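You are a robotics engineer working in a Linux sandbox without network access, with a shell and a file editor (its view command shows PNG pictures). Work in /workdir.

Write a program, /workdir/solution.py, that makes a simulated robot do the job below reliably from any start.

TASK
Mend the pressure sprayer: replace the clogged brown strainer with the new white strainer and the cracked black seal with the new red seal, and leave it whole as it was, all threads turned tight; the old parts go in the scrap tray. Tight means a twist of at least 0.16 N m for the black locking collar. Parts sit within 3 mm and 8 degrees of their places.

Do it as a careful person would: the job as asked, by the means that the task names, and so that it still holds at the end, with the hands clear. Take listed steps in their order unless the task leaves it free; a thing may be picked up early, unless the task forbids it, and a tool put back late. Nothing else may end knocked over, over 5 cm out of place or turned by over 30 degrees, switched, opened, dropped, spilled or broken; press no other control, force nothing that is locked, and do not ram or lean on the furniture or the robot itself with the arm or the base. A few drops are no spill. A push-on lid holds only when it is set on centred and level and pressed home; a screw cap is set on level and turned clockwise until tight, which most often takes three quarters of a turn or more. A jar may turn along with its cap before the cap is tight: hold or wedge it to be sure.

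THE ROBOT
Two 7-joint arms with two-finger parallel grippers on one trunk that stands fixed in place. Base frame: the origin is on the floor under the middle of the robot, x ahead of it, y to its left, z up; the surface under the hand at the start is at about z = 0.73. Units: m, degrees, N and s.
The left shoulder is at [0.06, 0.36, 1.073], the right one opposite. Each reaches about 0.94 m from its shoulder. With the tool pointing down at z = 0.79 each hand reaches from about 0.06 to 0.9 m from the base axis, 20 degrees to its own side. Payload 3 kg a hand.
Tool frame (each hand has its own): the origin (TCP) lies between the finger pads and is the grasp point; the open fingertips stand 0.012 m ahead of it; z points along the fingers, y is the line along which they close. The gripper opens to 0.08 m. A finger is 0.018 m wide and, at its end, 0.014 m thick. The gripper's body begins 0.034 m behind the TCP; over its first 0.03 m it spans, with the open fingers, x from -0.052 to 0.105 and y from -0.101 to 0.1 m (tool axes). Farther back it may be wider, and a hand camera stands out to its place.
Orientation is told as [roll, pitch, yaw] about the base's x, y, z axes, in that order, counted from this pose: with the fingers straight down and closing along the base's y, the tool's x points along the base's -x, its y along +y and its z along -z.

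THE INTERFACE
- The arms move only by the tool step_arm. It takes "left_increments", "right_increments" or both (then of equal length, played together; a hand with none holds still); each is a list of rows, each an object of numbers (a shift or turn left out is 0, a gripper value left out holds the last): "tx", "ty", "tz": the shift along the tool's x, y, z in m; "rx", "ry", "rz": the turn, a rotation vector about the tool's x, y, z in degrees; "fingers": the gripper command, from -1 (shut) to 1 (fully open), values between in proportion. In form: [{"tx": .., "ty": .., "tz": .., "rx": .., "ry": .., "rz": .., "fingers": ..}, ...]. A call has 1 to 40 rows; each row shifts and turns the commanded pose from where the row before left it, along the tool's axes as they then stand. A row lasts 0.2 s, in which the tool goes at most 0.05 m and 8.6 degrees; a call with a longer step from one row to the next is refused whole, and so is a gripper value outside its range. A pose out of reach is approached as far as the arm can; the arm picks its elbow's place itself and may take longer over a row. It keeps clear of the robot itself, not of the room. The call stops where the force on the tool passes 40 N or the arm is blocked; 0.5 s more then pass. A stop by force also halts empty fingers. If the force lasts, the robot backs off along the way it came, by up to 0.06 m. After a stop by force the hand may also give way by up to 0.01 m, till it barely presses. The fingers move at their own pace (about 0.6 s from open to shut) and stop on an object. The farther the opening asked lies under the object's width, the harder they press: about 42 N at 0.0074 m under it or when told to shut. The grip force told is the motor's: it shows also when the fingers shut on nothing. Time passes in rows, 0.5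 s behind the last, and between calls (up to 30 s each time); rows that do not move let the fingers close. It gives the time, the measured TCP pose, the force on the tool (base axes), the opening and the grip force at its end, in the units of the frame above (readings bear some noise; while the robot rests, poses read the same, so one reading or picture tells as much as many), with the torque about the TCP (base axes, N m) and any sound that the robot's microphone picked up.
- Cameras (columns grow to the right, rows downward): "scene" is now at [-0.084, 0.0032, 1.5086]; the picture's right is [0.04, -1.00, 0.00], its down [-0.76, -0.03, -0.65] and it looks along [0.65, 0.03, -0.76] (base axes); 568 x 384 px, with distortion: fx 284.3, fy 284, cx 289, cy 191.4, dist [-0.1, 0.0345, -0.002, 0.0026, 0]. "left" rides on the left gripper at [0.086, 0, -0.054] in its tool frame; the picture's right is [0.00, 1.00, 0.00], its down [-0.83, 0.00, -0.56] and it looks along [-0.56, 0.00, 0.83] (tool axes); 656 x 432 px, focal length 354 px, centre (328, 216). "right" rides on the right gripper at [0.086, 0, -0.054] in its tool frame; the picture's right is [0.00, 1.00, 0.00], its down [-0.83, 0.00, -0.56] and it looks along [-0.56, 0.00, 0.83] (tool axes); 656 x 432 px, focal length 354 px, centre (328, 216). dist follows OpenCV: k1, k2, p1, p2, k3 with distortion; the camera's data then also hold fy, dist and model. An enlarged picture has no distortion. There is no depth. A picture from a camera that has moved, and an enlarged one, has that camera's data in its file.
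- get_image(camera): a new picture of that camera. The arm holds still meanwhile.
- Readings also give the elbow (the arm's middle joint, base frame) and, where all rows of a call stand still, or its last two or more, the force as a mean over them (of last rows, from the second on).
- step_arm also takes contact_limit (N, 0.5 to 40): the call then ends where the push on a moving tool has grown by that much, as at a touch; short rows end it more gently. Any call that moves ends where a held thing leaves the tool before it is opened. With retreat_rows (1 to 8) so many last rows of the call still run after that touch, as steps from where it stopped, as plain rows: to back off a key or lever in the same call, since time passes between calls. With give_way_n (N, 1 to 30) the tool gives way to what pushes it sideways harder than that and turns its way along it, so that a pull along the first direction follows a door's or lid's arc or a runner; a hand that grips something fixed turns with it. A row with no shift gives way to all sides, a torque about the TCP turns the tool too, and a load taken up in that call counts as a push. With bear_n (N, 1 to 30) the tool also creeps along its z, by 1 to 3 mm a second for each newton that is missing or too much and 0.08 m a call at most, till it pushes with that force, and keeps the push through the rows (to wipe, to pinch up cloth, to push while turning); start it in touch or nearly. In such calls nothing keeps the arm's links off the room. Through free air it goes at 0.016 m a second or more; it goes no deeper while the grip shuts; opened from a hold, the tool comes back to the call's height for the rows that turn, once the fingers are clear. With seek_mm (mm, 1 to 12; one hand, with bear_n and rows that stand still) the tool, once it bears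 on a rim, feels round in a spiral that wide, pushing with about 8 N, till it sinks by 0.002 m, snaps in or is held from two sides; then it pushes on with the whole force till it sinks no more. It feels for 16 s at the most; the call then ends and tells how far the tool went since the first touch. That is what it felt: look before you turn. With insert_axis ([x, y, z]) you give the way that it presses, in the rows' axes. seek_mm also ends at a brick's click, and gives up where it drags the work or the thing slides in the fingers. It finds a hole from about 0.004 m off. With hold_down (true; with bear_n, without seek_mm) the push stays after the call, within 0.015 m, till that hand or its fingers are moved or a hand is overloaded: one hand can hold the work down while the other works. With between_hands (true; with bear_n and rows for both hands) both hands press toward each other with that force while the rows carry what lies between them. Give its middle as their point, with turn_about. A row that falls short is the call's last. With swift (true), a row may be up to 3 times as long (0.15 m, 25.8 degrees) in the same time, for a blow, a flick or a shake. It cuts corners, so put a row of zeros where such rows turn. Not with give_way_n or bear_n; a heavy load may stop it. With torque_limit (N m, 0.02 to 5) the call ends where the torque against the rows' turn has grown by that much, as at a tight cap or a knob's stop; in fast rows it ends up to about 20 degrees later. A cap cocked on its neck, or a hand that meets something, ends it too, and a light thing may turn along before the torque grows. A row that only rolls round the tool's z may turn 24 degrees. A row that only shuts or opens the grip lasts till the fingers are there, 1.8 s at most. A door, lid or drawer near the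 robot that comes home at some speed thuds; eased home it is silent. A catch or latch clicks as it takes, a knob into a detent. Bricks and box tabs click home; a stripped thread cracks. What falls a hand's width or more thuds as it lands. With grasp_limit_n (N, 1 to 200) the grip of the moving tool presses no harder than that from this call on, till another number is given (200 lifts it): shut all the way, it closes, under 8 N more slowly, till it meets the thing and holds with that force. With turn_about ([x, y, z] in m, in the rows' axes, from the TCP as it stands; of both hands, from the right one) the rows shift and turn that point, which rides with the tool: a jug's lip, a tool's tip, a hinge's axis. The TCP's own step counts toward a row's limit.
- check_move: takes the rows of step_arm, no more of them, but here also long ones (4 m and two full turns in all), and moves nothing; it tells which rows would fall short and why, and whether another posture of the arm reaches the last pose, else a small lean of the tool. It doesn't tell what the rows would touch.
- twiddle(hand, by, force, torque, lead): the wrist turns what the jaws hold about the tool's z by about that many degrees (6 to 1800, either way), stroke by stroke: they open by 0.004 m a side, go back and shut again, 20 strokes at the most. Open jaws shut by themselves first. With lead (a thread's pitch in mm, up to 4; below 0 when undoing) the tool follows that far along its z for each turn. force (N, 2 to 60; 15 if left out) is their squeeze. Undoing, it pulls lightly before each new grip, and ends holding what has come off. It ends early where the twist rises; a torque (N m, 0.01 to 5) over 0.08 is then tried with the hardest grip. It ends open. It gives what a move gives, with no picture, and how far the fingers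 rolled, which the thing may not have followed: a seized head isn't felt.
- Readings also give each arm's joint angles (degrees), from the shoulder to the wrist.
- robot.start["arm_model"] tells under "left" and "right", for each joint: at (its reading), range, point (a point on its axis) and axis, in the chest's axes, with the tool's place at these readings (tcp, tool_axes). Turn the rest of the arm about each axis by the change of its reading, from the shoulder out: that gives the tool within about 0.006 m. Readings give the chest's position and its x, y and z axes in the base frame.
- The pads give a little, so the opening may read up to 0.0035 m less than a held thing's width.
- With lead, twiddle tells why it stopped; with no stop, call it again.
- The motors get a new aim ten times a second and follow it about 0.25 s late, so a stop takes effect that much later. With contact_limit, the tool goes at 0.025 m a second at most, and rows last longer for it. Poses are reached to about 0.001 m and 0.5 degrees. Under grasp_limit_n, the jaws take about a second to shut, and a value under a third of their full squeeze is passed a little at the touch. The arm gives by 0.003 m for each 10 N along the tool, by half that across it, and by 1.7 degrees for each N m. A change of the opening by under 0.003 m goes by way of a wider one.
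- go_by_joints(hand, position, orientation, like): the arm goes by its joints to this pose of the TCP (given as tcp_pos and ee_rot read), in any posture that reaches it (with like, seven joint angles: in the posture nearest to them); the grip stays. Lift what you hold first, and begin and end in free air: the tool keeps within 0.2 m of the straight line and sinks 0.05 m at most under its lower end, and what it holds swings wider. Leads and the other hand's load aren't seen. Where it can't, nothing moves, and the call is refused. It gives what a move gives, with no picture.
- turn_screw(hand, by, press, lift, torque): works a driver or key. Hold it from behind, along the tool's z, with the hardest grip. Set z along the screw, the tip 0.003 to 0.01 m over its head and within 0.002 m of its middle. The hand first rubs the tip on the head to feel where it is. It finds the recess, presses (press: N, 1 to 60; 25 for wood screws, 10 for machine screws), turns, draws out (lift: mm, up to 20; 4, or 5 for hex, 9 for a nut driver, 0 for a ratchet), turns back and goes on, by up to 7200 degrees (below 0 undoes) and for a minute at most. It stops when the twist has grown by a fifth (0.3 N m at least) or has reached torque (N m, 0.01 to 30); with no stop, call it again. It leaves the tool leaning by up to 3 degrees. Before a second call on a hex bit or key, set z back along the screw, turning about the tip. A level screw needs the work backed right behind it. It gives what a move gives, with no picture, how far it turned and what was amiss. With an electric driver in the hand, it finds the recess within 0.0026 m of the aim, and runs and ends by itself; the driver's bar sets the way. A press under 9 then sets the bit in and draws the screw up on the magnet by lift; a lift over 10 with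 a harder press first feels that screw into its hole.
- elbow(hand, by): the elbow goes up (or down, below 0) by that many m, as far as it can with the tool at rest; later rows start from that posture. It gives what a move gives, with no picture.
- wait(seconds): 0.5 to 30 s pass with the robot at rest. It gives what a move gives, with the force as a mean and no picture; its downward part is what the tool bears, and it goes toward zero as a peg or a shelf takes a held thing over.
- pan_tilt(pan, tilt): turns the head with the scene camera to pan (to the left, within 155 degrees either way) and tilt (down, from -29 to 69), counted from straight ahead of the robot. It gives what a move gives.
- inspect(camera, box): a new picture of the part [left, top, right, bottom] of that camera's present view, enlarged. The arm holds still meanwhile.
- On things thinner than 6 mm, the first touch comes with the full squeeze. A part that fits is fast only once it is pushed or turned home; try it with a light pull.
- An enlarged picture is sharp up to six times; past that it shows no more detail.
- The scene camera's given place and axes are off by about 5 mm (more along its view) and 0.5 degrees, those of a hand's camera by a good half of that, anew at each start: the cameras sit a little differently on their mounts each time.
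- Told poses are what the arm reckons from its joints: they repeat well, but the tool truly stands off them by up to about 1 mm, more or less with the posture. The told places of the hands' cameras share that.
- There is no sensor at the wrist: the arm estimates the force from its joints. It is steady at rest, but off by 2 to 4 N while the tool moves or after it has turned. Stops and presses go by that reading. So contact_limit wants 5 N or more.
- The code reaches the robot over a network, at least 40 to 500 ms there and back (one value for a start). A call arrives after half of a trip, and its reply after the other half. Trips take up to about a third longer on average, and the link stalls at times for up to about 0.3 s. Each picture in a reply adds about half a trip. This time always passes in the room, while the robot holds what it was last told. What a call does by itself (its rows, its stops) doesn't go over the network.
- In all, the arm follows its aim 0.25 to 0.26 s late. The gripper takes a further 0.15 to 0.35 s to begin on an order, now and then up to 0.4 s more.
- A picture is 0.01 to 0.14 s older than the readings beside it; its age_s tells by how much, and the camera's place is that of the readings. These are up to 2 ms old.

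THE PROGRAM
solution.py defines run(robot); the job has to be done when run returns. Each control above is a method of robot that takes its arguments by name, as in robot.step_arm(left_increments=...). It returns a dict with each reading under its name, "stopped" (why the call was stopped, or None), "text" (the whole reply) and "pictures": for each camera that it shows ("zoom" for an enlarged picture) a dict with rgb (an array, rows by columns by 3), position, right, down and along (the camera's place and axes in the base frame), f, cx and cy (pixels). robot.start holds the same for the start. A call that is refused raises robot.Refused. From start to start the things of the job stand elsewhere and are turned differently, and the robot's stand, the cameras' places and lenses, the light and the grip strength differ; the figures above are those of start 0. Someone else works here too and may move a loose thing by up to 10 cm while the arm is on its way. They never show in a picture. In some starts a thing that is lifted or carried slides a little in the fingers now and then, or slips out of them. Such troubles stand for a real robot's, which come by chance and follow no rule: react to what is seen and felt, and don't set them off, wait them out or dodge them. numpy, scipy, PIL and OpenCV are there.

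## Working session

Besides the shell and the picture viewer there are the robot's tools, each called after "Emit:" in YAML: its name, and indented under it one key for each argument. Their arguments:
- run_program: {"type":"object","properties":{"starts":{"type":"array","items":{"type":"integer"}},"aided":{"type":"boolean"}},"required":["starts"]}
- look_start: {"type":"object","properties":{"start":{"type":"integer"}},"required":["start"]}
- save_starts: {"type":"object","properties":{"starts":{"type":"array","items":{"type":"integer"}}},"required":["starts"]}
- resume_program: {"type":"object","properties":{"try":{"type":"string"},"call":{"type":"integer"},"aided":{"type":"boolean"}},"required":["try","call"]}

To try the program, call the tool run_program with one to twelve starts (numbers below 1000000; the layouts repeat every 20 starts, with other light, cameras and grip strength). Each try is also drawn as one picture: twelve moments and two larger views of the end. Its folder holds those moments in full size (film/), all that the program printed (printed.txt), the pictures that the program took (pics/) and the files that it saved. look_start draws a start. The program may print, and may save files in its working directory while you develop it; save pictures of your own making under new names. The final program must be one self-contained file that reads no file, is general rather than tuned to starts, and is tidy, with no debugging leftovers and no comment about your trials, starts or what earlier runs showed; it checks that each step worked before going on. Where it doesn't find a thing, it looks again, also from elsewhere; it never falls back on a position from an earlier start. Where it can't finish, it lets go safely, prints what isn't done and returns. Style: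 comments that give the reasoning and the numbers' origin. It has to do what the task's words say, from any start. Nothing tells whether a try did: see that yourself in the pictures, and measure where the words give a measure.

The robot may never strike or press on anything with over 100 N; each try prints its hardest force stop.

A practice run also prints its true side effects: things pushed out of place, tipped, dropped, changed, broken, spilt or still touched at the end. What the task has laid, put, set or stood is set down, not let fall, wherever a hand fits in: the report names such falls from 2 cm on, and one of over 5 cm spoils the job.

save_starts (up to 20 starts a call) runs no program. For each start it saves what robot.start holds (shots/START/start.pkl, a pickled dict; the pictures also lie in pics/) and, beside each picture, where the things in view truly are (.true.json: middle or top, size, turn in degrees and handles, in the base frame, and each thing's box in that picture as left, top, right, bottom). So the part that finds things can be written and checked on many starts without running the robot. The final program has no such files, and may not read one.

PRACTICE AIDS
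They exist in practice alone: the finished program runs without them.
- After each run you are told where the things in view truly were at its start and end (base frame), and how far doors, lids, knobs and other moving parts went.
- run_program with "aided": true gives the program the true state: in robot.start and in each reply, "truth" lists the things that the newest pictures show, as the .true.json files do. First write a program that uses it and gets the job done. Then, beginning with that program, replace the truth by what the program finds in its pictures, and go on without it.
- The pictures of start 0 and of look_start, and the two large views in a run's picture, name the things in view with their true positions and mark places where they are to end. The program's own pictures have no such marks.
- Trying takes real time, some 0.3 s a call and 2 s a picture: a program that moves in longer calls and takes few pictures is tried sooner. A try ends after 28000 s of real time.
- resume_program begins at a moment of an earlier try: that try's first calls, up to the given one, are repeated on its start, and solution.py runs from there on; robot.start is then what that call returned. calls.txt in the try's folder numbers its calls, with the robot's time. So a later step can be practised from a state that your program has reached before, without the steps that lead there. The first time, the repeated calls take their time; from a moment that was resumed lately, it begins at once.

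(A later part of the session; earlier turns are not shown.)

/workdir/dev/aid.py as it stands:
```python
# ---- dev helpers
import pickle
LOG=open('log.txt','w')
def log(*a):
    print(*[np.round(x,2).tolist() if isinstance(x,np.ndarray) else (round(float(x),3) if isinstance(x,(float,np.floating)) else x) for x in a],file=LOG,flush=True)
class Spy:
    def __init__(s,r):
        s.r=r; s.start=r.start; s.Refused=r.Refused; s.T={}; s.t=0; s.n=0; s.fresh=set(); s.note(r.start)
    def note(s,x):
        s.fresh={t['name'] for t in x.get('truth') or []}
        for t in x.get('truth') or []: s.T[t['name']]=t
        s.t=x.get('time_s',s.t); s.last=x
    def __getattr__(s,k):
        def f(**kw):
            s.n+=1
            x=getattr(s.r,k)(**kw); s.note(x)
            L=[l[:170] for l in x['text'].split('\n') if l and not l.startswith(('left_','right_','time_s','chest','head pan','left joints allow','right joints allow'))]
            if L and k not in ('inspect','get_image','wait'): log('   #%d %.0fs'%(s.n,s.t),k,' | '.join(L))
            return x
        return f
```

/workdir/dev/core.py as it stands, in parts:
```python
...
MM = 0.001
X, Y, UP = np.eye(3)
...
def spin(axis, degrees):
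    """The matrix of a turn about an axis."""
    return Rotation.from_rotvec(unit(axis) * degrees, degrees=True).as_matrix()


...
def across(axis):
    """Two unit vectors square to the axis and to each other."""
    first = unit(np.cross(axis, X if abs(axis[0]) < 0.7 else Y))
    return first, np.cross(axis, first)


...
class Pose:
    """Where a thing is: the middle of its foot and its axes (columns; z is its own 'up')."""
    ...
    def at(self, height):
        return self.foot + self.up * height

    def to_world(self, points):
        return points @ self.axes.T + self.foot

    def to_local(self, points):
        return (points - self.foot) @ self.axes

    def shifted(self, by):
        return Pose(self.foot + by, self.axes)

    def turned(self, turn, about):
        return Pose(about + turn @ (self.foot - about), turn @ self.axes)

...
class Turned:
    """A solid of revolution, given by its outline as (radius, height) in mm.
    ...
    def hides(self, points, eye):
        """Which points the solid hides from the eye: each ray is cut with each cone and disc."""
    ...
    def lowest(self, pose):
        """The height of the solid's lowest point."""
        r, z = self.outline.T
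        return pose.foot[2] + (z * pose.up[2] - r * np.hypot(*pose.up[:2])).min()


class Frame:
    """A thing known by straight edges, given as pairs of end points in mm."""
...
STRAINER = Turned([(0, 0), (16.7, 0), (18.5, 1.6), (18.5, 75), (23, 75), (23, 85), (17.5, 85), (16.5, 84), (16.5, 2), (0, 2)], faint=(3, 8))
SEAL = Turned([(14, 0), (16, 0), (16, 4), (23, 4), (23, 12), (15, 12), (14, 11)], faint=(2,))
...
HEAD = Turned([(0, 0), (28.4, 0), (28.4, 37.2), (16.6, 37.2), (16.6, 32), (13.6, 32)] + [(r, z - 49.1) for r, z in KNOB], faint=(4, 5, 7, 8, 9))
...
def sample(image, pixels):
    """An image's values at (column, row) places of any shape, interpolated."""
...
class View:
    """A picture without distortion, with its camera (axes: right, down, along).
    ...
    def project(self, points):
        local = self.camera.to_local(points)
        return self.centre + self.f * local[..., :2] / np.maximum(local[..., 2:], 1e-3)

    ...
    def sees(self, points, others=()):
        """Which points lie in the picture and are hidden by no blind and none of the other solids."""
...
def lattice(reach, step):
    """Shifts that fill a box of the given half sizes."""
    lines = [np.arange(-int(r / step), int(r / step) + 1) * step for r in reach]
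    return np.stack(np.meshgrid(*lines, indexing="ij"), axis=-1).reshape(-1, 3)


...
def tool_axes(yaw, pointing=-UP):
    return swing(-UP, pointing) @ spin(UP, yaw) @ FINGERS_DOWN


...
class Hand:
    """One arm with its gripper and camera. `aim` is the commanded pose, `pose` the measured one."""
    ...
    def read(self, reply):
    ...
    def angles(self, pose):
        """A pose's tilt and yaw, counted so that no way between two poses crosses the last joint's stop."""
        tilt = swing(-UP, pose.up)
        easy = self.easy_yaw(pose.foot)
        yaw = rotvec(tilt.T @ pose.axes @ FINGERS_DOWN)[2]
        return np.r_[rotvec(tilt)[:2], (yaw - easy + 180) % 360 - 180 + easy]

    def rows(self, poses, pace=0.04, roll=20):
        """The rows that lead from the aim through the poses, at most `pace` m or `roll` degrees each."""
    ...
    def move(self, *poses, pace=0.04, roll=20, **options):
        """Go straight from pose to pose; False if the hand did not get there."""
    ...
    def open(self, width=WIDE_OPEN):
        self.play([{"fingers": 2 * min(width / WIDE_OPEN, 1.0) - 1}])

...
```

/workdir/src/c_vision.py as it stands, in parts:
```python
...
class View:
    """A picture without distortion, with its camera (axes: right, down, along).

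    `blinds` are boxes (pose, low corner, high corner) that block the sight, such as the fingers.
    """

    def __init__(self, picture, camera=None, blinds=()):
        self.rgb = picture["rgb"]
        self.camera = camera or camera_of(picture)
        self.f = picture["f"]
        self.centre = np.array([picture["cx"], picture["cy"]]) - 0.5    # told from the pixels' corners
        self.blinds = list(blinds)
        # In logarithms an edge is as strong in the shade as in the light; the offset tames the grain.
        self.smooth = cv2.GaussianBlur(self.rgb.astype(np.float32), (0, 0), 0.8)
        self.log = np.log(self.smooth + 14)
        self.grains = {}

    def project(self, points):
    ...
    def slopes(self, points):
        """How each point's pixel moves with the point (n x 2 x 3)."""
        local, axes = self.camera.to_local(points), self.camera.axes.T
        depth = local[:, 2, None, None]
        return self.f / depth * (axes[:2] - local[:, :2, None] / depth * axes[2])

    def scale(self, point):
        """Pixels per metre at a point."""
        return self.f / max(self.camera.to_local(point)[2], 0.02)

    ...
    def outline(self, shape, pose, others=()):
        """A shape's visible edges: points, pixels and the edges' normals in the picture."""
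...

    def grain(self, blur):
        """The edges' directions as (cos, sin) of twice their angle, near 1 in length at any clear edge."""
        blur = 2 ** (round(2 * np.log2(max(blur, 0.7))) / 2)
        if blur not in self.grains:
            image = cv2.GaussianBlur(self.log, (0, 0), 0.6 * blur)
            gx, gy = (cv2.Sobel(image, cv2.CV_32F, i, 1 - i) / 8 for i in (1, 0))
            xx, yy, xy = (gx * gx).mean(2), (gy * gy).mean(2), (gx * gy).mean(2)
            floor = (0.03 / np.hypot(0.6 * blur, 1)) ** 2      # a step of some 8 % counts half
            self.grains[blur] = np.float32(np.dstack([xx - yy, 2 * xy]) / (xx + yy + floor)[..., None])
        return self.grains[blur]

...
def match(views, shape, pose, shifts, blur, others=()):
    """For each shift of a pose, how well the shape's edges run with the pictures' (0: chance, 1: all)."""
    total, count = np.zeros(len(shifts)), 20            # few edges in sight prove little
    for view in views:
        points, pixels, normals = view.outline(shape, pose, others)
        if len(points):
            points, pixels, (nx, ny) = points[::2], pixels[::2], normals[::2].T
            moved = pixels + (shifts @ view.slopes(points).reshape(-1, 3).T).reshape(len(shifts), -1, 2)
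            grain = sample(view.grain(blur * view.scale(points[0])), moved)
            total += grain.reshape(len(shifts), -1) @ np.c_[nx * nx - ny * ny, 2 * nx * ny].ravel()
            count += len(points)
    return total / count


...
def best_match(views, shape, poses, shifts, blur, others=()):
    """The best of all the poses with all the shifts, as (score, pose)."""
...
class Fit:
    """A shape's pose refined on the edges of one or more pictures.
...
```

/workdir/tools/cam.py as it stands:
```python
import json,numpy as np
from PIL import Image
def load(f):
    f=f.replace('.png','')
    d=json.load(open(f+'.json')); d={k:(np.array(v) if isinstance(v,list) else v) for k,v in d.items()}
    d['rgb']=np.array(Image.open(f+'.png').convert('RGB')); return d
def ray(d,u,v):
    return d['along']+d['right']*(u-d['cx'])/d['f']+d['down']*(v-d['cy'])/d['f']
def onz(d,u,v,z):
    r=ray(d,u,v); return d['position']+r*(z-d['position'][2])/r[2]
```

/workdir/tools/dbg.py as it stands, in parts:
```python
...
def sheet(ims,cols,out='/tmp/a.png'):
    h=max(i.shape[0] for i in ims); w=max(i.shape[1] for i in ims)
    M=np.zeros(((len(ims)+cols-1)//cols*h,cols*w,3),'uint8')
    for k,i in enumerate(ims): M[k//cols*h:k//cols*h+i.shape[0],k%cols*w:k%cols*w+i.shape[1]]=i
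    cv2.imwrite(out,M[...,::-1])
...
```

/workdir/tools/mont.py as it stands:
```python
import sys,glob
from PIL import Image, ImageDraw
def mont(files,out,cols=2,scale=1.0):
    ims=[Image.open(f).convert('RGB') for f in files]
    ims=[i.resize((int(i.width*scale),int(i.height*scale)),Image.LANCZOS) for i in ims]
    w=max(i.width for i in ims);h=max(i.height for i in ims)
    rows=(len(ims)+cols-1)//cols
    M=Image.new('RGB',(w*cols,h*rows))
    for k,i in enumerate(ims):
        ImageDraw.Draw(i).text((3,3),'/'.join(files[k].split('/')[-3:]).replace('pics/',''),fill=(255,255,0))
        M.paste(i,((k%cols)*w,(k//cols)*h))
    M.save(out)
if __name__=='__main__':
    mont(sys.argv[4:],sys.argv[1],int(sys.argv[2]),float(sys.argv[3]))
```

```bash
cd /workdir
cat > dev/exp2.py <<'E'
def run(robot):
    r=Spy(robot); L,R=Hand(r,'left'),Hand(r,'right')
    L.move(Pose([.35,.45,1.15],tool_axes(-60))); r.get_image(camera='scene')
    N=np.array(r.T['black locking collar']['centre']); C=lambda n:np.array(r.T[n]['centre'])
    def st(t):
        log(t,r.t,*[(h.name,np.round((h.pose.foot-h.aim.foot)/MM,1).tolist(),h.width,h.force.tolist(),r.last.get(h.name+'_joint angles'),r.last.get(h.name+'_elbow')) for h in (L,R)])
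    def chk(h,p):
        log('check',r.check_move(**{h.name+'_increments':h.rows([p])})['text'][:300])
    H=np.array([.45,0,1.1])
    # angled meeting, no part
    for phi,cross in ((90,0),(130,0),(180,90)):
        zr=spin(X,phi/2)@-UP; zl=spin(X,-phi/2)@-UP
        pr=Pose(H,tool_axes(90 if not cross else 45,zr)); pl=Pose(H-zl*(.045 if not cross else .012),tool_axes(-90 if not cross else -135,zl))
        chk(R,pr); R.move(pr.shifted(-zr*.05),pr); L.move(pl.shifted(-zl*.1)); st(f'pre {phi}')
        chk(L,pl); L.move(pl,contact_limit=8); st('at'); r.get_image(camera='scene'); r.get_image(camera='left')
        L.move(pl.shifted(-zl*.15))
E
cat dev/core.py dev/aid.py dev/exp2.py > solution.py
```

```text
(no output)
```

Emit:
run_program:
  starts: [15]
  aided: true

```text
start 15: the program ran to its end; ended at 38 s after 26 calls; force stops 0; side effects: none; picture: runs/011_start15/film.png
truly, at the start (base frame, m): new white strainer middle [0.644, -0.266, 0.751], turned 5.0 degrees; new red seal middle [0.736, 0.023, 0.744], turned 157.0 degrees; yellow-handled air pump middle [0.605, 0.09, 0.917], turned -90.0 degrees; black locking collar middle [0.605, 0.09, 0.922], turned -90.0 degrees; scrap tray top [0.533, -0.115, 0.742], turned -90.0 degrees; pressure sprayer tank middle [0.605, 0.097, 0.826], turned -90.0 degrees; white spray button middle [0.713, -0.305, 0.839], slid to -0.0 (shut 0.0, open 0.005); scrap tray middle [0.533, -0.115, 0.753], turned -90.0 degrees; white spray head middle [0.713, -0.305, 0.807], turned 70.0 degrees; sprayer repair board middle [0.595, 0.09, 0.756], turned -90.0 degrees; white-topped spray bottle middle [0.713, -0.305, 0.777], turned 70.0 degrees; pink spray button middle [0.782, -0.331, 0.837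], slid to -0.0 (shut 0.0, open 0.005); dip tube of the white head middle [0.712, -0.301, 0.756], turned to -0.1 degrees (shut -32.0, open 32.0); pink spray head middle [0.782, -0.331, 0.805], turned -140.0 degrees
truly, at the end (base frame, m): new white strainer middle [0.644, -0.266, 0.751], turned 5.0 degrees; yellow-handled air pump middle [0.605, 0.09, 0.917], turned -90.0 degrees; black locking collar middle [0.605, 0.09, 0.922], turned -90.0 degrees; scrap tray top [0.533, -0.115, 0.742], turned -90.0 degrees; pressure sprayer tank middle [0.605, 0.097, 0.826], turned -90.0 degrees; scrap tray middle [0.533, -0.115, 0.753], turned -90.0 degrees; sprayer repair board middle [0.595, 0.09, 0.756], turned -90.0 degrees
truly, parts that move: white spray button slides from 0 (shut) to 5 (open) mm: -0 at the start, -0 to -0 on the way, -0 at the end; pink spray button slides from 0 (shut) to 5 (open) mm: -0 at the start, -0 to -0 on the way, -0 at the end; dip tube of the white head turns from -32 (shut) to 32 (open) degrees: -0.1 at the start, -0.1 to -0.1 on the way, -0.1 at the end
```

```bash
cd /workdir && sed 's/, /,/g' runs/011_start15/log.txt | cut -c1-330; python3 tools/mont.py /tmp/a.png 3 0.8 $(ls runs/011_start15/pics/*_scene.png | tail -3) $(ls runs/011_start15/pics/*_left.png | tail -3)
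```

```text
   #3 2s check_move every row is in reach
check every row is in reach
pre 90 9.6 ('left',[-0.3,-0.5,0.4],0.0799,[-3.0,-1.3,-1.3],[51.5,-30.5,-25.5,136.8,33.4,53.9,-79.4],[0.028,0.458,1.3829]) ('right',[0.3,0.2,-0.1],0.0799,[-2.6,0.7,-0.8],[45.0,-13.2,-8.6,137.5,56.7,40.7,-93.7],[0.074,-0.3641,1.399])
   #6 10s check_move every row is in reach
check every row is in reach
at 14.2 ('left',[0.1,-0.2,0.6],0.0799,[-0.3,0.1,0.2],[58.6,-20.6,-24.6,139.0,44.5,41.5,-86.0],[0.0681,0.413,1.3949]) ('right',[0.3,0.2,-0.1],0.0799,[-2.6,0.7,-0.8],[45.0,-13.2,-8.6,137.5,56.7,40.7,-93.7],[0.074,-0.3641,1.399])
   #11 16s check_move every row is in reach
check every row is in reach
pre 130 20.1 ('left',[0.2,-0.3,1.2],0.0799,[0.1,0.1,-0.5],[60.0,-36.6,-41.2,146.9,52.3,47.9,-102.2],[0.0382,0.5069,1.364]) ('right',[-0.2,-0.5,0.4],0.0799,[-3.3,2.6,-1.0],[47.9,-12.7,-15.4,140.4,84.9,47.5,-119.6],[0.0821,-0.3691,1.399])
   #14 20s check_move every row is in reach
check every row is in reach
at 24.7 ('left',[-0.7,0.3,1.2],0.0799,[0.6,0.0,0.5],[74.6,-25.5,-43.4,144.0,69.4,39.0,-112.5],[0.0932,0.4539,1.384]) ('right',[-0.2,-0.5,0.4],0.0799,[-3.3,2.6,-1.0],[47.9,-12.7,-15.4,140.4,84.9,47.5,-119.6],[0.0821,-0.3691,1.399])
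   #19 26s check_move every row is in reach
check every row is in reach
pre 180 31.6 ('left',[-0.1,-0.2,0.8],0.0799,[1.7,0.1,0.8],[89.1,-51.5,-73.3,151.3,68.9,40.0,-178.0],[0.136,0.594,1.288]) ('right',[-0.3,0.2,0.7],0.0799,[-3.1,3.6,1.5],[47.0,-6.7,-21.9,143.8,107.9,71.6,-96.0],[0.1088,-0.3531,1.396])
   #22 32s check_move every row is in reach
check every row is in reach
at 36.3 ('left',[-0.3,0.8,0.7],0.0799,[-0.6,0.4,0.1],[110.7,-50.0,-77.1,143.7,85.5,30.6,-189.9],[0.2169,0.5472,1.2901]) ('right',[-0.3,0.2,0.7],0.0799,[-3.1,3.6,1.5],[47.0,-6.7,-21.9,143.8,107.9,71.6,-96.0],[0.1088,-0.3531,1.396])
```

View /tmp/a.png

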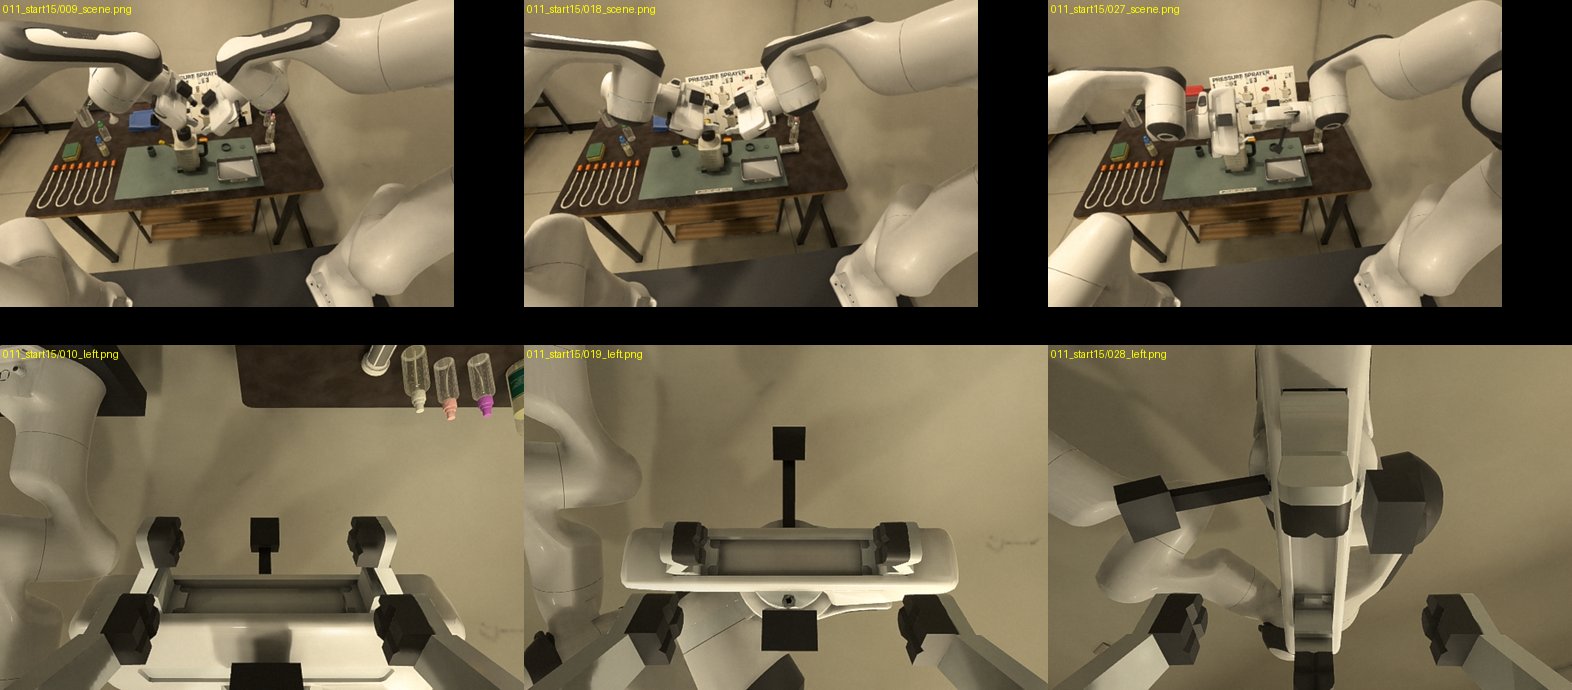

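```bash
cd /workdir; cat > /tmp/t6.py <<'E'
from dbg import *
MT=pickle.load(open('/tmp/mounts.pkl','rb'))
def views(s):
    d=pickle.load(open(f'runs/009_start{s}/data.pkl','rb')); V={}
    for e in d['D']:
        v=View(e['pic'],None if e['h']=='scene' else Pose(e['pos'],e['rot'])@Pose(*MT[s,e['h']])); V[e['h'][0]+e['tag']]=v
        if e['h']!='scene': v.tool=Pose(e['pos'],e['rot'])
    return d['T'],V
def col(v,P):
    P=P[v.sees(P)]
    return sample(cv2.GaussianBlur(v.smooth,(0,0),1),v.project(P)) if len(P)>10 else None
def feat(c,b):
    l=np.log((c+4)/(b+4)); return np.c_[l[:,0]-l[:,1],l[:,2]-l[:,1],l.mean(1)]
def skin(v,sh,p,lo=-1,hi=1):
    S=sh.skin(lo,hi); return p.to_world(S[~sh.hides(S,p.to_local(v.camera.foot))])
if __name__=='__main__':
  A={}
  def add(k,c,b):
    if c is not None: A.setdefault(k,[]).append(np.percentile(feat(c,b),[15,50,85],axis=0))
  for s in (7,11,15,18):
    T,V=views(s); N=np.r_[T['black locking collar']['centre'][:2],.738]
    for k in ('swide','srightside','rsA','rsB','rsC','rsD','rs_far0','rs_far90','ls_far0','ls_far90','ls_far180'):
        v=V[k]; c=col(v,N+[-.01,0,0]+lattice([.14,.3,0],.01)); b=np.median(c,0)
        g=c[:,1]/c[:,0]; b=np.median(c[g>np.percentile(g,60)],0)
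        if k in('swide','rsD','rsB','ls_far0'): print(s,k,b,end=' ')
        add('board',col(v,N+[.07,-.24,0]+lattice([.06,.06,0],.01)),b)
        add('table',col(v,N+[-.06,-.38,-.008]+lattice([.1,.05,0],.01)),b)
        add('black',col(v,skin(v,HEAD,Pose(N+UP*.165),0,.036)),b)
        add('yellow',col(v,skin(v,HEAD,Pose(N+UP*.165),.06)),b)
        if s in(7,18): add('red',col(v,skin(v,SEAL,Pose(T['new red seal']['centre']-UP*.006))),b)
        if s in(11,18): add('white',col(v,skin(v,STRAINER,Pose(T['new white strainer']['centre']-UP*.0425),.076)),b)
    print()
  v=View(load('runs/007_start0/pics/141_right')); N=np.array([.555,.09,.738]); c=col(v,N+[-.01,0,0]+lattice([.14,.3,0],.01)); g=c[:,1]/c[:,0]; b=np.median(c[g>np.percentile(g,60)],0)
  f=feat(v.smooth.reshape(-1,3),b); m=(f[:,0]>.4)&(f[:,0]<.9)&(f[:,1]<-.3); print('brown',m.sum(),np.percentile(f[m],[15,50,85],axis=0).T)
  for k,a in A.items():
    a=np.array(a); print(k,len(a),'medians 10/50/90',np.percentile(a[:,1],[10,50,90],axis=0).T.round(2).tolist(),'spread',np.median(a[:,2]-a[:,0],0))
E
./py /tmp/t6.py
```

```text
7 swide [ 94.84 101.9   78.4 ] 7 rsB [ 98.47 106.16  82.85] 7 rsD [105.19 113.66  88.96] 7 ls_far0 [ 97.2  105.5   83.83] 
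11 swide [92.72 96.38 74.51] 11 rsB [92.53 98.32 76.43] 11 rsD [86.39 91.57 70.94] 11 ls_far0 [ 98.37 101.17  79.  ] 
15 swide [114.53 116.68  90.47] 15 rsB [108.31 119.24  95.6 ] 15 rsD [106.45 117.44  94.17] 15 ls_far0 [ 96.39 100.48  76.96] 
18 swide [87.48 94.88 74.87] 18 rsB [108.02 117.57  94.67] 18 rsD [ 99.37 107.84  86.56] 18 ls_far0 [107.65 110.81  86.81] 
brown 4160 [[ 0.4   0.41  0.44]
 [-0.49 -0.44 -0.41]
 [-1.1  -0.41 -0.09]]
board 38 medians 10/50/90 [[-0.01, -0.0, 0.01], [-0.0, 0.0, 0.0], [-0.16, -0.02, 0.07]] spread [0.01 0.01 0.22]
table 36 medians 10/50/90 [[0.21, 0.26, 0.26], [-0.13, -0.11, -0.04], [-0.99, -0.91, -0.72]] spread [0.04 0.08 0.22]
black 43 medians 10/50/90 [[0.12, 0.13, 0.15], [-0.1, -0.06, -0.02], [-1.23, -0.77, -0.36]] spread [0.03 0.08 0.88]
yellow 28 medians 10/50/90 [[0.24, 0.26, 0.28], [-1.75, -1.06, -0.78], [-0.34, -0.06, 0.07]] spread [0.05 1.01 0.83]
red 18 medians 10/50/90 [[0.92, 1.06, 1.13], [-0.25, -0.21, -0.13], [-0.78, -0.37, -0.25]] spread [0.68 0.18 0.65]
white 18 medians 10/50/90 [[0.1, 0.11, 0.12], [-0.03, 0.01, 0.02], [-0.05, 0.24, 0.43]] spread [0.03 0.08 1.04]
```

```bash
cd /workdir && cat > src/b_shapes.py <<'E'
# ---------------------------------------------------------------------------- the things
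# Shapes as measured on enlarged pictures, with the 46 mm of the flanges for a scale.

NECK = Turned([(0, -20), (23, -20), (23, 0), (20.5, 0), (19.5, -1.5), (19.5, -19), (0, -19)], faint=(1, 5))
TANK = Turned([(0, -176), (44, -176), (44, -30), (23, -20), (23, 0), (19.5, 0), (19.5, -170), (0, -170)])
STRAINER = Turned([(0, 0), (16.7, 0), (18.5, 1.6), (18.5, 75), (23, 75), (23, 85), (17.5, 85), (16.5, 84),
                   (16.5, 2), (0, 2)], faint=(3, 8))
SEAL = Turned([(14, 0), (16, 0), (16, 4), (23, 4), (23, 12), (15, 12), (14, 11)], faint=(2,))
PUMP_TOP = [(13.6, 99), (5, 99), (5, 106), (14, 106), (15.5, 107.4), (15.5, 123), (12.6, 126), (0, 126)]
PUMP = Turned([(0, 0), (11.5, 0), (13.5, 2), (13.5, 78), (23, 78), (23, 81), (13.6, 81)] + PUMP_TOP,
              faint=(3, 6, 8, 9, 10))
COLLAR = Turned([(24.5, 0), (28.4, 0), (28.4, 37.2), (16.6, 37.2), (16.6, 32), (24.5, 32)], faint=(4, 5))
# The tight collar with the pump that stands out of it.
HEAD = Turned([(0, 0), (28.4, 0), (28.4, 37.2), (16.6, 37.2), (16.6, 32), (13.6, 32)]
              + [(r, z - 49.1) for r, z in PUMP_TOP], faint=(4, 5, 7, 8, 9))

# The repair board, counted from the point of its top under the tank's axis.
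NECK_HEIGHT = 176 * MM
BOARD_THICKNESS = 8 * MM
BOARD_CORNERS = np.array([(-160, -310, 0), (140, -310, 0), (140, 310, 0), (-160, 310, 0)])
BOARD = Frame(list(zip(BOARD_CORNERS, np.roll(BOARD_CORNERS, 1, axis=0))), 10 * MM)
STAND = Turned([(0, 0), (18, 0), (18, 45), (15, 45), (15, 1), (0, 1)], faint=(4,))      # the tube for the pump
STAND_PLACE = np.array([75, 175, 0]) * MM
# Boxes (low and high corner): tank, its corner stops, handle, wand, the pump's tube and a low ring.
FIXTURES = np.array([[(-46, -46, 0), (46, 46, 152)], [(-56, -56, 0), (56, 56, 25)],
                     [(-10, -93, 0), (10, 0, 165)], [(-9, 0, 0), (9, 107, 170)],
                     [(57, 157, 0), (93, 193, 45)], [(53, -197, 0), (97, -153, 16)]]) * MM
TALLEST = 0.26                  # over the board: the leaflet's top; nothing on the table is higher

# The scrap tray, from the middle of its underside: the straight parts of its rim, its floor and walls.
TRAY = Frame([[(-72, s * y, 30), (72, s * y, 30)] for s in (-1, 1) for y in (57, 60)]
             + [[(s * x, -47, 30), (s * x, 47, 30)] for s in (-1, 1) for x in (82, 85)], 4 * MM)
TRAY_BOXES = np.array([[(-85, -60, 0), (85, 60, 4)], [(-85, -60, 0), (85, -55, 30)], [(-85, 55, 0), (85, 60, 30)],
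                       [(-85, -60, 0), (-80, 60, 30)], [(80, -60, 0), (85, 60, 30)]]) * MM

# Colours as ranges of log(red / green), log(green / blue) and log(brightness), each less the
# board's own value in the same camera; that takes out the light and the camera's cast.
COLOURS = {"board": ((-0.05, 0.05), (-0.08, 0.1), (-1.6, 0.4)),
           "table": ((0.18, 0.36), (0.0, 0.24), (-2.5, -0.5)),
           "red": ((0.55, 3), (-0.2, 0.6), (-2.5, 1)),
           "yellow": ((0.05, 0.45), (0.55, 4), (-2.5, 1)),
           "brown": ((0.3, 0.6), (0.27, 0.7), (-2.5, 0.4)),
           "black": ((0.05, 0.21), (-0.12, 0.2), (-3, -0.1)),
           "white": ((0.04, 0.2), (-0.12, 0.12), (-0.6, 1.5))}


class Part:
    """A loose part of the sprayer. Lengths are given in mm, heights from the part's foot.

    `tinted`: the height from which up it shows its colour. `seat`: its foot's height over the
    neck's rim when it is in place. `rim`: the radius at which it is held from the top; the
    fingertips then reach down to `deep`, or to `shallow` where it sits on a part as wide as itself.
    `holds`: heights and radii at which it can be held from any other side.
    """

    def __init__(self, name, colour, shape, tinted, seat, rim, deep, shallow, holds):
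        self.name, self.colour, self.shape = name, colour, shape
        self.seat, self.rim, self.deep, self.shallow = seat * MM, rim * MM, deep * MM, shallow * MM
        self.holds = np.array(holds) * MM
        self.skin, self.tint = shape.skin(), shape.skin(low=tinted * MM)
        self.pose = None                    # where it was last seen at rest


def strainer(name, colour):
    return Part(name, colour, STRAINER, 75, -75, 23, 72, 77, [(15, 18.5), (30, 18.5), (45, 18.5)])


def seal(name, colour):
    return Part(name, colour, SEAL, 0, 6, 23, 2, 6, [(8, 23)])


def pump():
    return Part("pump", "yellow", PUMP, 107, -60, 15.5, 102, 102, [(35, 13.5), (55, 13.5)])


def collar():
    return Part("collar", "black", COLLAR, 0, -10.9, 28.4, 23.5, 23.5, [(10, 28.4)])


def box_points(boxes, spacing):
    """Points spread over the faces of boxes."""
    points = []
    for low, high in boxes:
        lines = [np.linspace(a, b, int((b - a) / spacing) + 2) for a, b in zip(low, high)]
        grid = np.stack(np.meshgrid(*lines), axis=-1).reshape(-1, 3)
        points.append(grid[((grid == low) | (grid == high)).any(axis=1)])
    return np.vstack(points)


def box_distance(boxes, points):
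    """The least distance between boxes and points."""
    outside = np.maximum(np.maximum(boxes[:, None, 0] - points, points - boxes[:, None, 1]), 0)
    return np.linalg.norm(outside, axis=2).min()


E
python3 - <<'E'
s=open('/workdir/src/c_vision.py').read()
s=s.replace('''    def __init__(self, picture, camera=None, blinds=()):
        self.rgb = picture["rgb"]
''','''    def __init__(self, picture, camera=None, blinds=(), green=(100, 107, 83)):
        self.rgb = picture["rgb"]
        self.green = np.array(green, float)
''').replace('''that block the sight, such as the fingers.
''','''that block the sight, such as the fingers.
    `green` is the board's colour in this camera; a middling one serves until the board is found.
''').replace('''        self.grains = {}
''','''        self.grains, self.masks = {}, {}
''').replace('''    def grain(self''','''    def mask(self, colour):
        """1 where the picture has one of the COLOURS, else 0."""
        if colour not in self.masks:
            image = np.log((cv2.GaussianBlur(self.smooth, (0, 0), 1) + 4) / (self.green + 4))
            values = np.dstack([image[..., 0] - image[..., 1], image[..., 1] - image[..., 2], image.mean(axis=2)])
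            low, high = np.transpose(COLOURS[colour])
            self.masks[colour] = np.float32(((values > low) & (values < high)).all(axis=2))
        return self.masks[colour]

    def bare(self):
        """1 where the picture shows bare board or table; the seam between them and specks are closed."""
        mask = np.maximum(self.mask("board"), self.mask("table"))
        mask = cv2.morphologyEx(cv2.medianBlur(mask, 3), cv2.MORPH_OPEN, np.ones((5, 5)))
        return cv2.morphologyEx(mask, cv2.MORPH_CLOSE, np.ones((5, 5)))

    def tinted(self, part, pose, others=()):
        """The points of a part's coloured surface that are in sight."""
        points = pose.to_world(part.tint[~part.shape.hides(part.tint, pose.to_local(self.camera.foot))])
        return points[self.sees(points, others)]

    def shifted(self, points, shifts):
        """The points' pixels under each of many small shifts (shifts x points x 2)."""
        return self.project(points) + (shifts @ self.slopes(points).reshape(-1, 3).T).reshape(len(shifts), -1, 2)

    def grain(self''').replace('''        points, pixels, normals = view.outline(shape, pose, others)
        if len(points):
            points, pixels, (nx, ny) = points[::2], pixels[::2], normals[::2].T
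            moved = pixels + (shifts @ view.slopes(points).reshape(-1, 3).T).reshape(len(shifts), -1, 2)
            grain = sample(view.grain(blur * view.scale(points[0])), moved)
''','''        points, _, normals = view.outline(shape, pose, others)
        if len(points):
            points, (nx, ny) = points[::2], normals[::2].T
            grain = sample(view.grain(blur * view.scale(points[0])), view.shifted(points, shifts))
''')
s=s.rstrip()+'''


def tint_share(views, part, pose, others=()):
    """The share of a part's coloured surface that shows its colour."""
    shown = [sample(view.mask(part.colour), view.project(view.tinted(part, pose, others))) for view in views]
    return np.concatenate(shown).sum() / max(sum(map(len, shown)), 5)


def leanings(pose, about, degrees):
    """A pose, and the same leant to eight sides by each of the angles."""
    first, second = across(pose.up)
    sides = [np.cos(a) * first + np.sin(a) * second for a in np.arange(8) * np.pi / 4]
    return [pose] + [pose.turned(spin(side, lean), about) for lean in degrees for side in sides]


def recognise(views, part, guess, reach, leans=(), others=()):
    """A part's pose near a guess, or None where the pictures do not show that part there."""
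    shape = part.shape
    poses = leanings(guess, guess.to_world(shape.middle), leans)
    _, pose = best_match(views, shape, poses, lattice(reach, 2 * MM), 1.2 * MM, others)
    poses = leanings(pose, pose.to_world(shape.middle), [4] if leans else [])
    _, pose = best_match(views, shape, poses, lattice([2 * MM] * 3, MM), 0.6 * MM, others)
    fit = Fit(views, shape, pose, 3 * MM, 5 if leans else 1, others)
    if fit.share > 0.45 and tint_share(views, part, fit.pose, others) > 0.4:
        return fit.pose
    return None


'''
open('/workdir/src/c_vision.py','w').write(s)
E
cat > src/e_bench.py <<'E'
# ---------------------------------------------------------------------------- the work place

class Bench:
    """What is known of the work place: the board with the tank, the tray and the parts."""

    def __init__(self, board, parts):
        self.board, self.parts = board, parts
        self.tray = None

    @property
    def neck(self):
        """The middle of the neck's rim."""
        return Pose(self.board.at(NECK_HEIGHT))

    def on_board(self, points, margin=0.0):
        local = self.board.to_local(points)[..., :2]
        return np.all((local > BOARD_CORNERS[0, :2] * MM + margin) & (local < BOARD_CORNERS[2, :2] * MM - margin), axis=-1)

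    def in_tray(self, points):
        if not self.tray:
            return np.zeros(points.shape[:-1], bool)
        return np.all(np.abs(self.tray.to_local(points)[..., :2]) < TRAY_BOXES[0, 1, :2], axis=-1)

    def floor(self, points):
        """The height of the table, the board or the tray's floor under points."""
        return (self.board.foot[2] - BOARD_THICKNESS * ~self.on_board(points)
                + TRAY_BOXES[0, 1, 2] * self.in_tray(points))

    def solids(self, without=None):
        """The things that may hide a part."""
        return [(TANK, self.neck)] + [(p.shape, p.pose) for p in self.parts if p.pose and p is not without]

    def green_in(self, view):
        """The board's colour in a view: that of the greener places where the board should be."""
        points = self.board.to_world(lattice((0.13, 0.3, 0), 0.01))
        points = points[view.sees(points, self.solids())]
        if len(points) < 300:
            return view.green
        colours = sample(view.smooth, view.project(points))
        greenness = colours[:, 1] / (colours[:, 0] + 1)
        return np.median(colours[greenness > np.percentile(greenness, 60)], axis=0)

    def spot(self, view, part, attitudes):
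        """Where a view may show a part at rest, as (score, pose), the likeliest first.

        Tile by tile, each attitude is tried at the places where the part's colour shows.
        """
        mask, tile, found = view.mask(part.colour), 0.06, []
        shifts = lattice((tile / 2, tile / 2, 0), 3 * MM)
        centres = self.board.foot + lattice((0.37, 0.61, 0), tile)
        centres[:, 2] = self.floor(centres)
        for centre in centres[view.sees(centres)]:
            best = (0, None)
            for axes in attitudes:
                pose = Pose(-axes @ part.shape.middle, axes)
                pose = pose.shifted(centre - UP * part.shape.lowest(pose))
                tint = pose.to_world(part.tint[::len(part.tint) // 12])
                fitting = shifts[sample(mask, view.shifted(tint, shifts)).mean(axis=1) > 0.5]
                if len(fitting):
                    best = max(best, best_match([view], part.shape, [pose], fitting, 1.5 * MM), key=lambda b: b[0])
            if best[0] > 0.2:
                fit = Fit([view], part.shape, best[1], 3 * MM, 5)
                found.append((match([view], part.shape, fit.pose, np.zeros((1, 3)), MM)[0], fit.pose))
        return sorted(found, key=lambda item: -item[0])


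class Room:
    """The free room around a point.

    A ray that ends on bare board or table has met nothing, and above it all is taken to be free.
    What no ray has cleared counts as filled, so things need not be known to be avoided.
    """

    CELL = 5 * MM
    REACH = 0.3                 # a leaning hand with its wrist

    def __init__(self, bench, views, centre, without=None):
        cells = centre + lattice((self.REACH + MM, self.REACH + MM, 0), self.CELL)
        size = (round(np.sqrt(len(cells))),) * 2
        cells[:, 2] = bench.board.foot[2]
        self.corner = cells[0]
        tops = np.full(len(cells), TALLEST)
        for view in views:
            bare = view.bare()
            for level in np.arange(0, TALLEST, 2 * self.CELL):
                unknown = np.flatnonzero(tops > level)
                points = cells[unknown] + UP * level
                tops[unknown[view.sees(points) & (sample(bare, view.project(points)) > 0.5)]] = level
        # Known things enter with their true heights; the slivers left around them are no things.
        known = [bench.board.to_world(box_points(FIXTURES, 4 * MM))]
        known += [bench.tray.to_world(box_points(TRAY_BOXES, 4 * MM))] if bench.tray else []
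        known += [pose.to_world(shape.skin(spacing=3 * MM)) for shape, pose in bench.solids(without)]
        heights = self.relief(np.vstack(known), size)
        covered = heights > -1
        if without and without.pose:
            covered |= self.relief(without.pose.to_world(without.shape.skin(spacing=3 * MM)), size) > -1
        covered = ndimage.binary_dilation(ndimage.binary_fill_holes(covered))
        self.tops = np.maximum(ndimage.grey_opening(np.where(covered, 0, tops.reshape(size)), 2), heights)
        filled = np.arange(0, TALLEST + 0.1, self.CELL) < self.tops[..., None] + self.CELL / 2
        filled &= self.tops[..., None] > self.CELL      # the floor itself is minded by its exact height
        self.distance = (ndimage.distance_transform_edt(~filled) - 0.5) * self.CELL

    def relief(self, points, size):
        """The highest of the points in each cell, or -1."""
        index = np.round((points - self.corner)[:, :2] / self.CELL).astype(int)
        inside = np.all((index >= 0) & (index < size), axis=1)
        heights = np.full(size, -1.0)
        np.maximum.at(heights, tuple(index[inside].T), points[inside, 2] - self.corner[2])
        return heights

    def clearance(self, points):
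        """The least distance from the points to anything that stands on the floor."""
        return ndimage.map_coordinates(self.distance, ((points - self.corner) / self.CELL).T, order=1, mode="nearest").min()


E
cat > /tmp/t7.py <<'E'
import sys; sys.path.insert(0,'/tmp')
from t6 import *
UPR=[np.eye(3)]; ALL=UPR+[spin(X,180)]+[spin(UP,a)@spin(X,88) for a in range(0,360,15)]
ims=[]
for s in (7,11,15,18):
    T,V=views(s); N=np.r_[T['black locking collar']['centre'][:2],.738]
    P=[strainer('new white strainer','white'),seal('new red seal','red'),pump(),collar()]
    B=Bench(Pose(N),P); B.tray=Pose(N+[-.072,-.205,0],spin(UP,90))
    for p in P[2:]: p.pose=B.neck.shifted(UP*p.seat)
    for k in ('srightside','rsA','rsC','rsD'):
        v=V[k]; v.green=B.green_in(v)
        for p in P[:2]:
            t0=time.time(); F=B.spot(v,p,ALL); c=np.array(T[p.name]['centre'])
            print(s,k,p.colour,'%.1fs'%(time.time()-t0),[(round(float(a),2),round(np.linalg.norm(b.to_world(p.shape.middle)-c)/MM)) for a,b in F[:4]],end=' | ')
            for a,b in F[::-1]:
                if np.linalg.norm(b.to_world(p.shape.middle)-c)<.006: p.pose=b
        print()
    if s in (7,18):
        for k in ('rsB','rsC'):
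            v=V[k]; v.green=B.green_in(v); im=v.rgb.copy(); im[v.bare()>.5,2]=200; ims.append(im)
        t0=time.time(); p=P[s==18]; R=Room(B,[V['rsB'],V['rsC'],V['rsD']],np.array(T[p.name]['centre']),p); print('room',time.time()-t0)
        ims.append(cv2.resize(cv2.applyColorMap(np.uint8(R.tops[::-1,::-1]/.26*255),cv2.COLORMAP_TURBO)[...,::-1],(432,432),interpolation=0))
sheet(ims,3)
E
./py /tmp/t7.py
```

```text
7 srightside white 2.1s [(0.44, 48), (0.43, 126), (0.43, 297), (0.43, 12)] | 7 srightside red 0.4s [(0.75, 7), (0.53, 28), (0.48, 9), (0.43, 28)] | 
7 rsA white 4.5s [(0.58, 820), (0.58, 816), (0.4, 489), (0.38, 854)] | 7 rsA red 0.6s [(0.3, 671), (0.27, 902)] | 
7 rsC white 3.1s [(0.58, 5), (0.54, 63), (0.49, 6), (0.39, 129)] | 7 rsC red 0.4s [(0.75, 3), (0.75, 3), (0.31, 424)] | 
7 rsD white 3.2s [(0.5, 373), (0.48, 335), (0.44, 500), (0.44, 276)] | 7 rsD red 0.5s [(0.76, 3), (0.76, 3), (0.21, 28)] | 
room 0.19823312759399414
11 srightside white 1.9s [(0.75, 23), (0.73, 10), (0.5, 116), (0.46, 182)] | 11 srightside red 0.2s [] | 
11 rsA white 3.8s [(0.75, 1), (0.59, 582), (0.56, 609), (0.51, 560)] | 11 rsA red 0.5s [(0.76, 2), (0.4, 9)] | 
11 rsC white 2.9s [(0.74, 2), (0.47, 274), (0.43, 287), (0.41, 311)] | 11 rsC red 0.4s [(0.76, 2), (0.4, 8), (0.37, 324)] | 
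11 rsD white 3.3s [(0.71, 1), (0.59, 355), (0.56, 351), (0.47, 315)] | 11 rsD red 0.5s [(0.71, 3), (0.56, 17), (0.28, 30)] | 
15 srightside white 2.3s [(0.54, 10), (0.54, 10), (0.45, 314), (0.44, 311)] | 15 srightside red 0.3s [] | 
15 rsA white 4.3s [(0.59, 832), (0.59, 832), (0.44, 566), (0.39, 826)] | 15 rsA red 0.6s [(0.75, 4), (0.35, 545), (0.34, 585), (0.26, 22)] | 
15 rsC white 3.9s [(0.64, 2), (0.45, 388), (0.45, 387), (0.39, 387)] | 15 rsC red 0.5s [(0.69, 5), (0.33, 29), (0.19, 32)] | 
15 rsD white 3.8s [(0.59, 451), (0.58, 3), (0.51, 495), (0.5, 443)] | 15 rsD red 0.5s [(0.74, 3), (0.28, 21)] | 
18 srightside white 2.1s [(0.75, 4), (0.51, 5), (0.47, 156), (0.44, 100)] | 18 srightside red 0.3s [(0.59, 6), (0.59, 6), (0.22, 32)] | 
18 rsA white 3.5s [(0.76, 3), (0.63, 602), (0.59, 4), (0.43, 145)] | 18 rsA red 0.5s [(0.25, 771), (0.23, 691)] | 
18 rsC white 2.9s [(0.68, 3), (0.48, 220), (0.47, 264), (0.43, 227)] | 18 rsC red 0.5s [(0.77, 7), (0.76, 3), (0.41, 29), (0.22, 28)] | 
18 rsD white 3.5s [(0.71, 5), (0.52, 307), (0.51, 100), (0.5, 322)] | 18 rsD red 0.5s [(0.68, 4), (0.68, 8), (0.4, 14), (0.34, 30)] | 
room 0.16240811347961426
```

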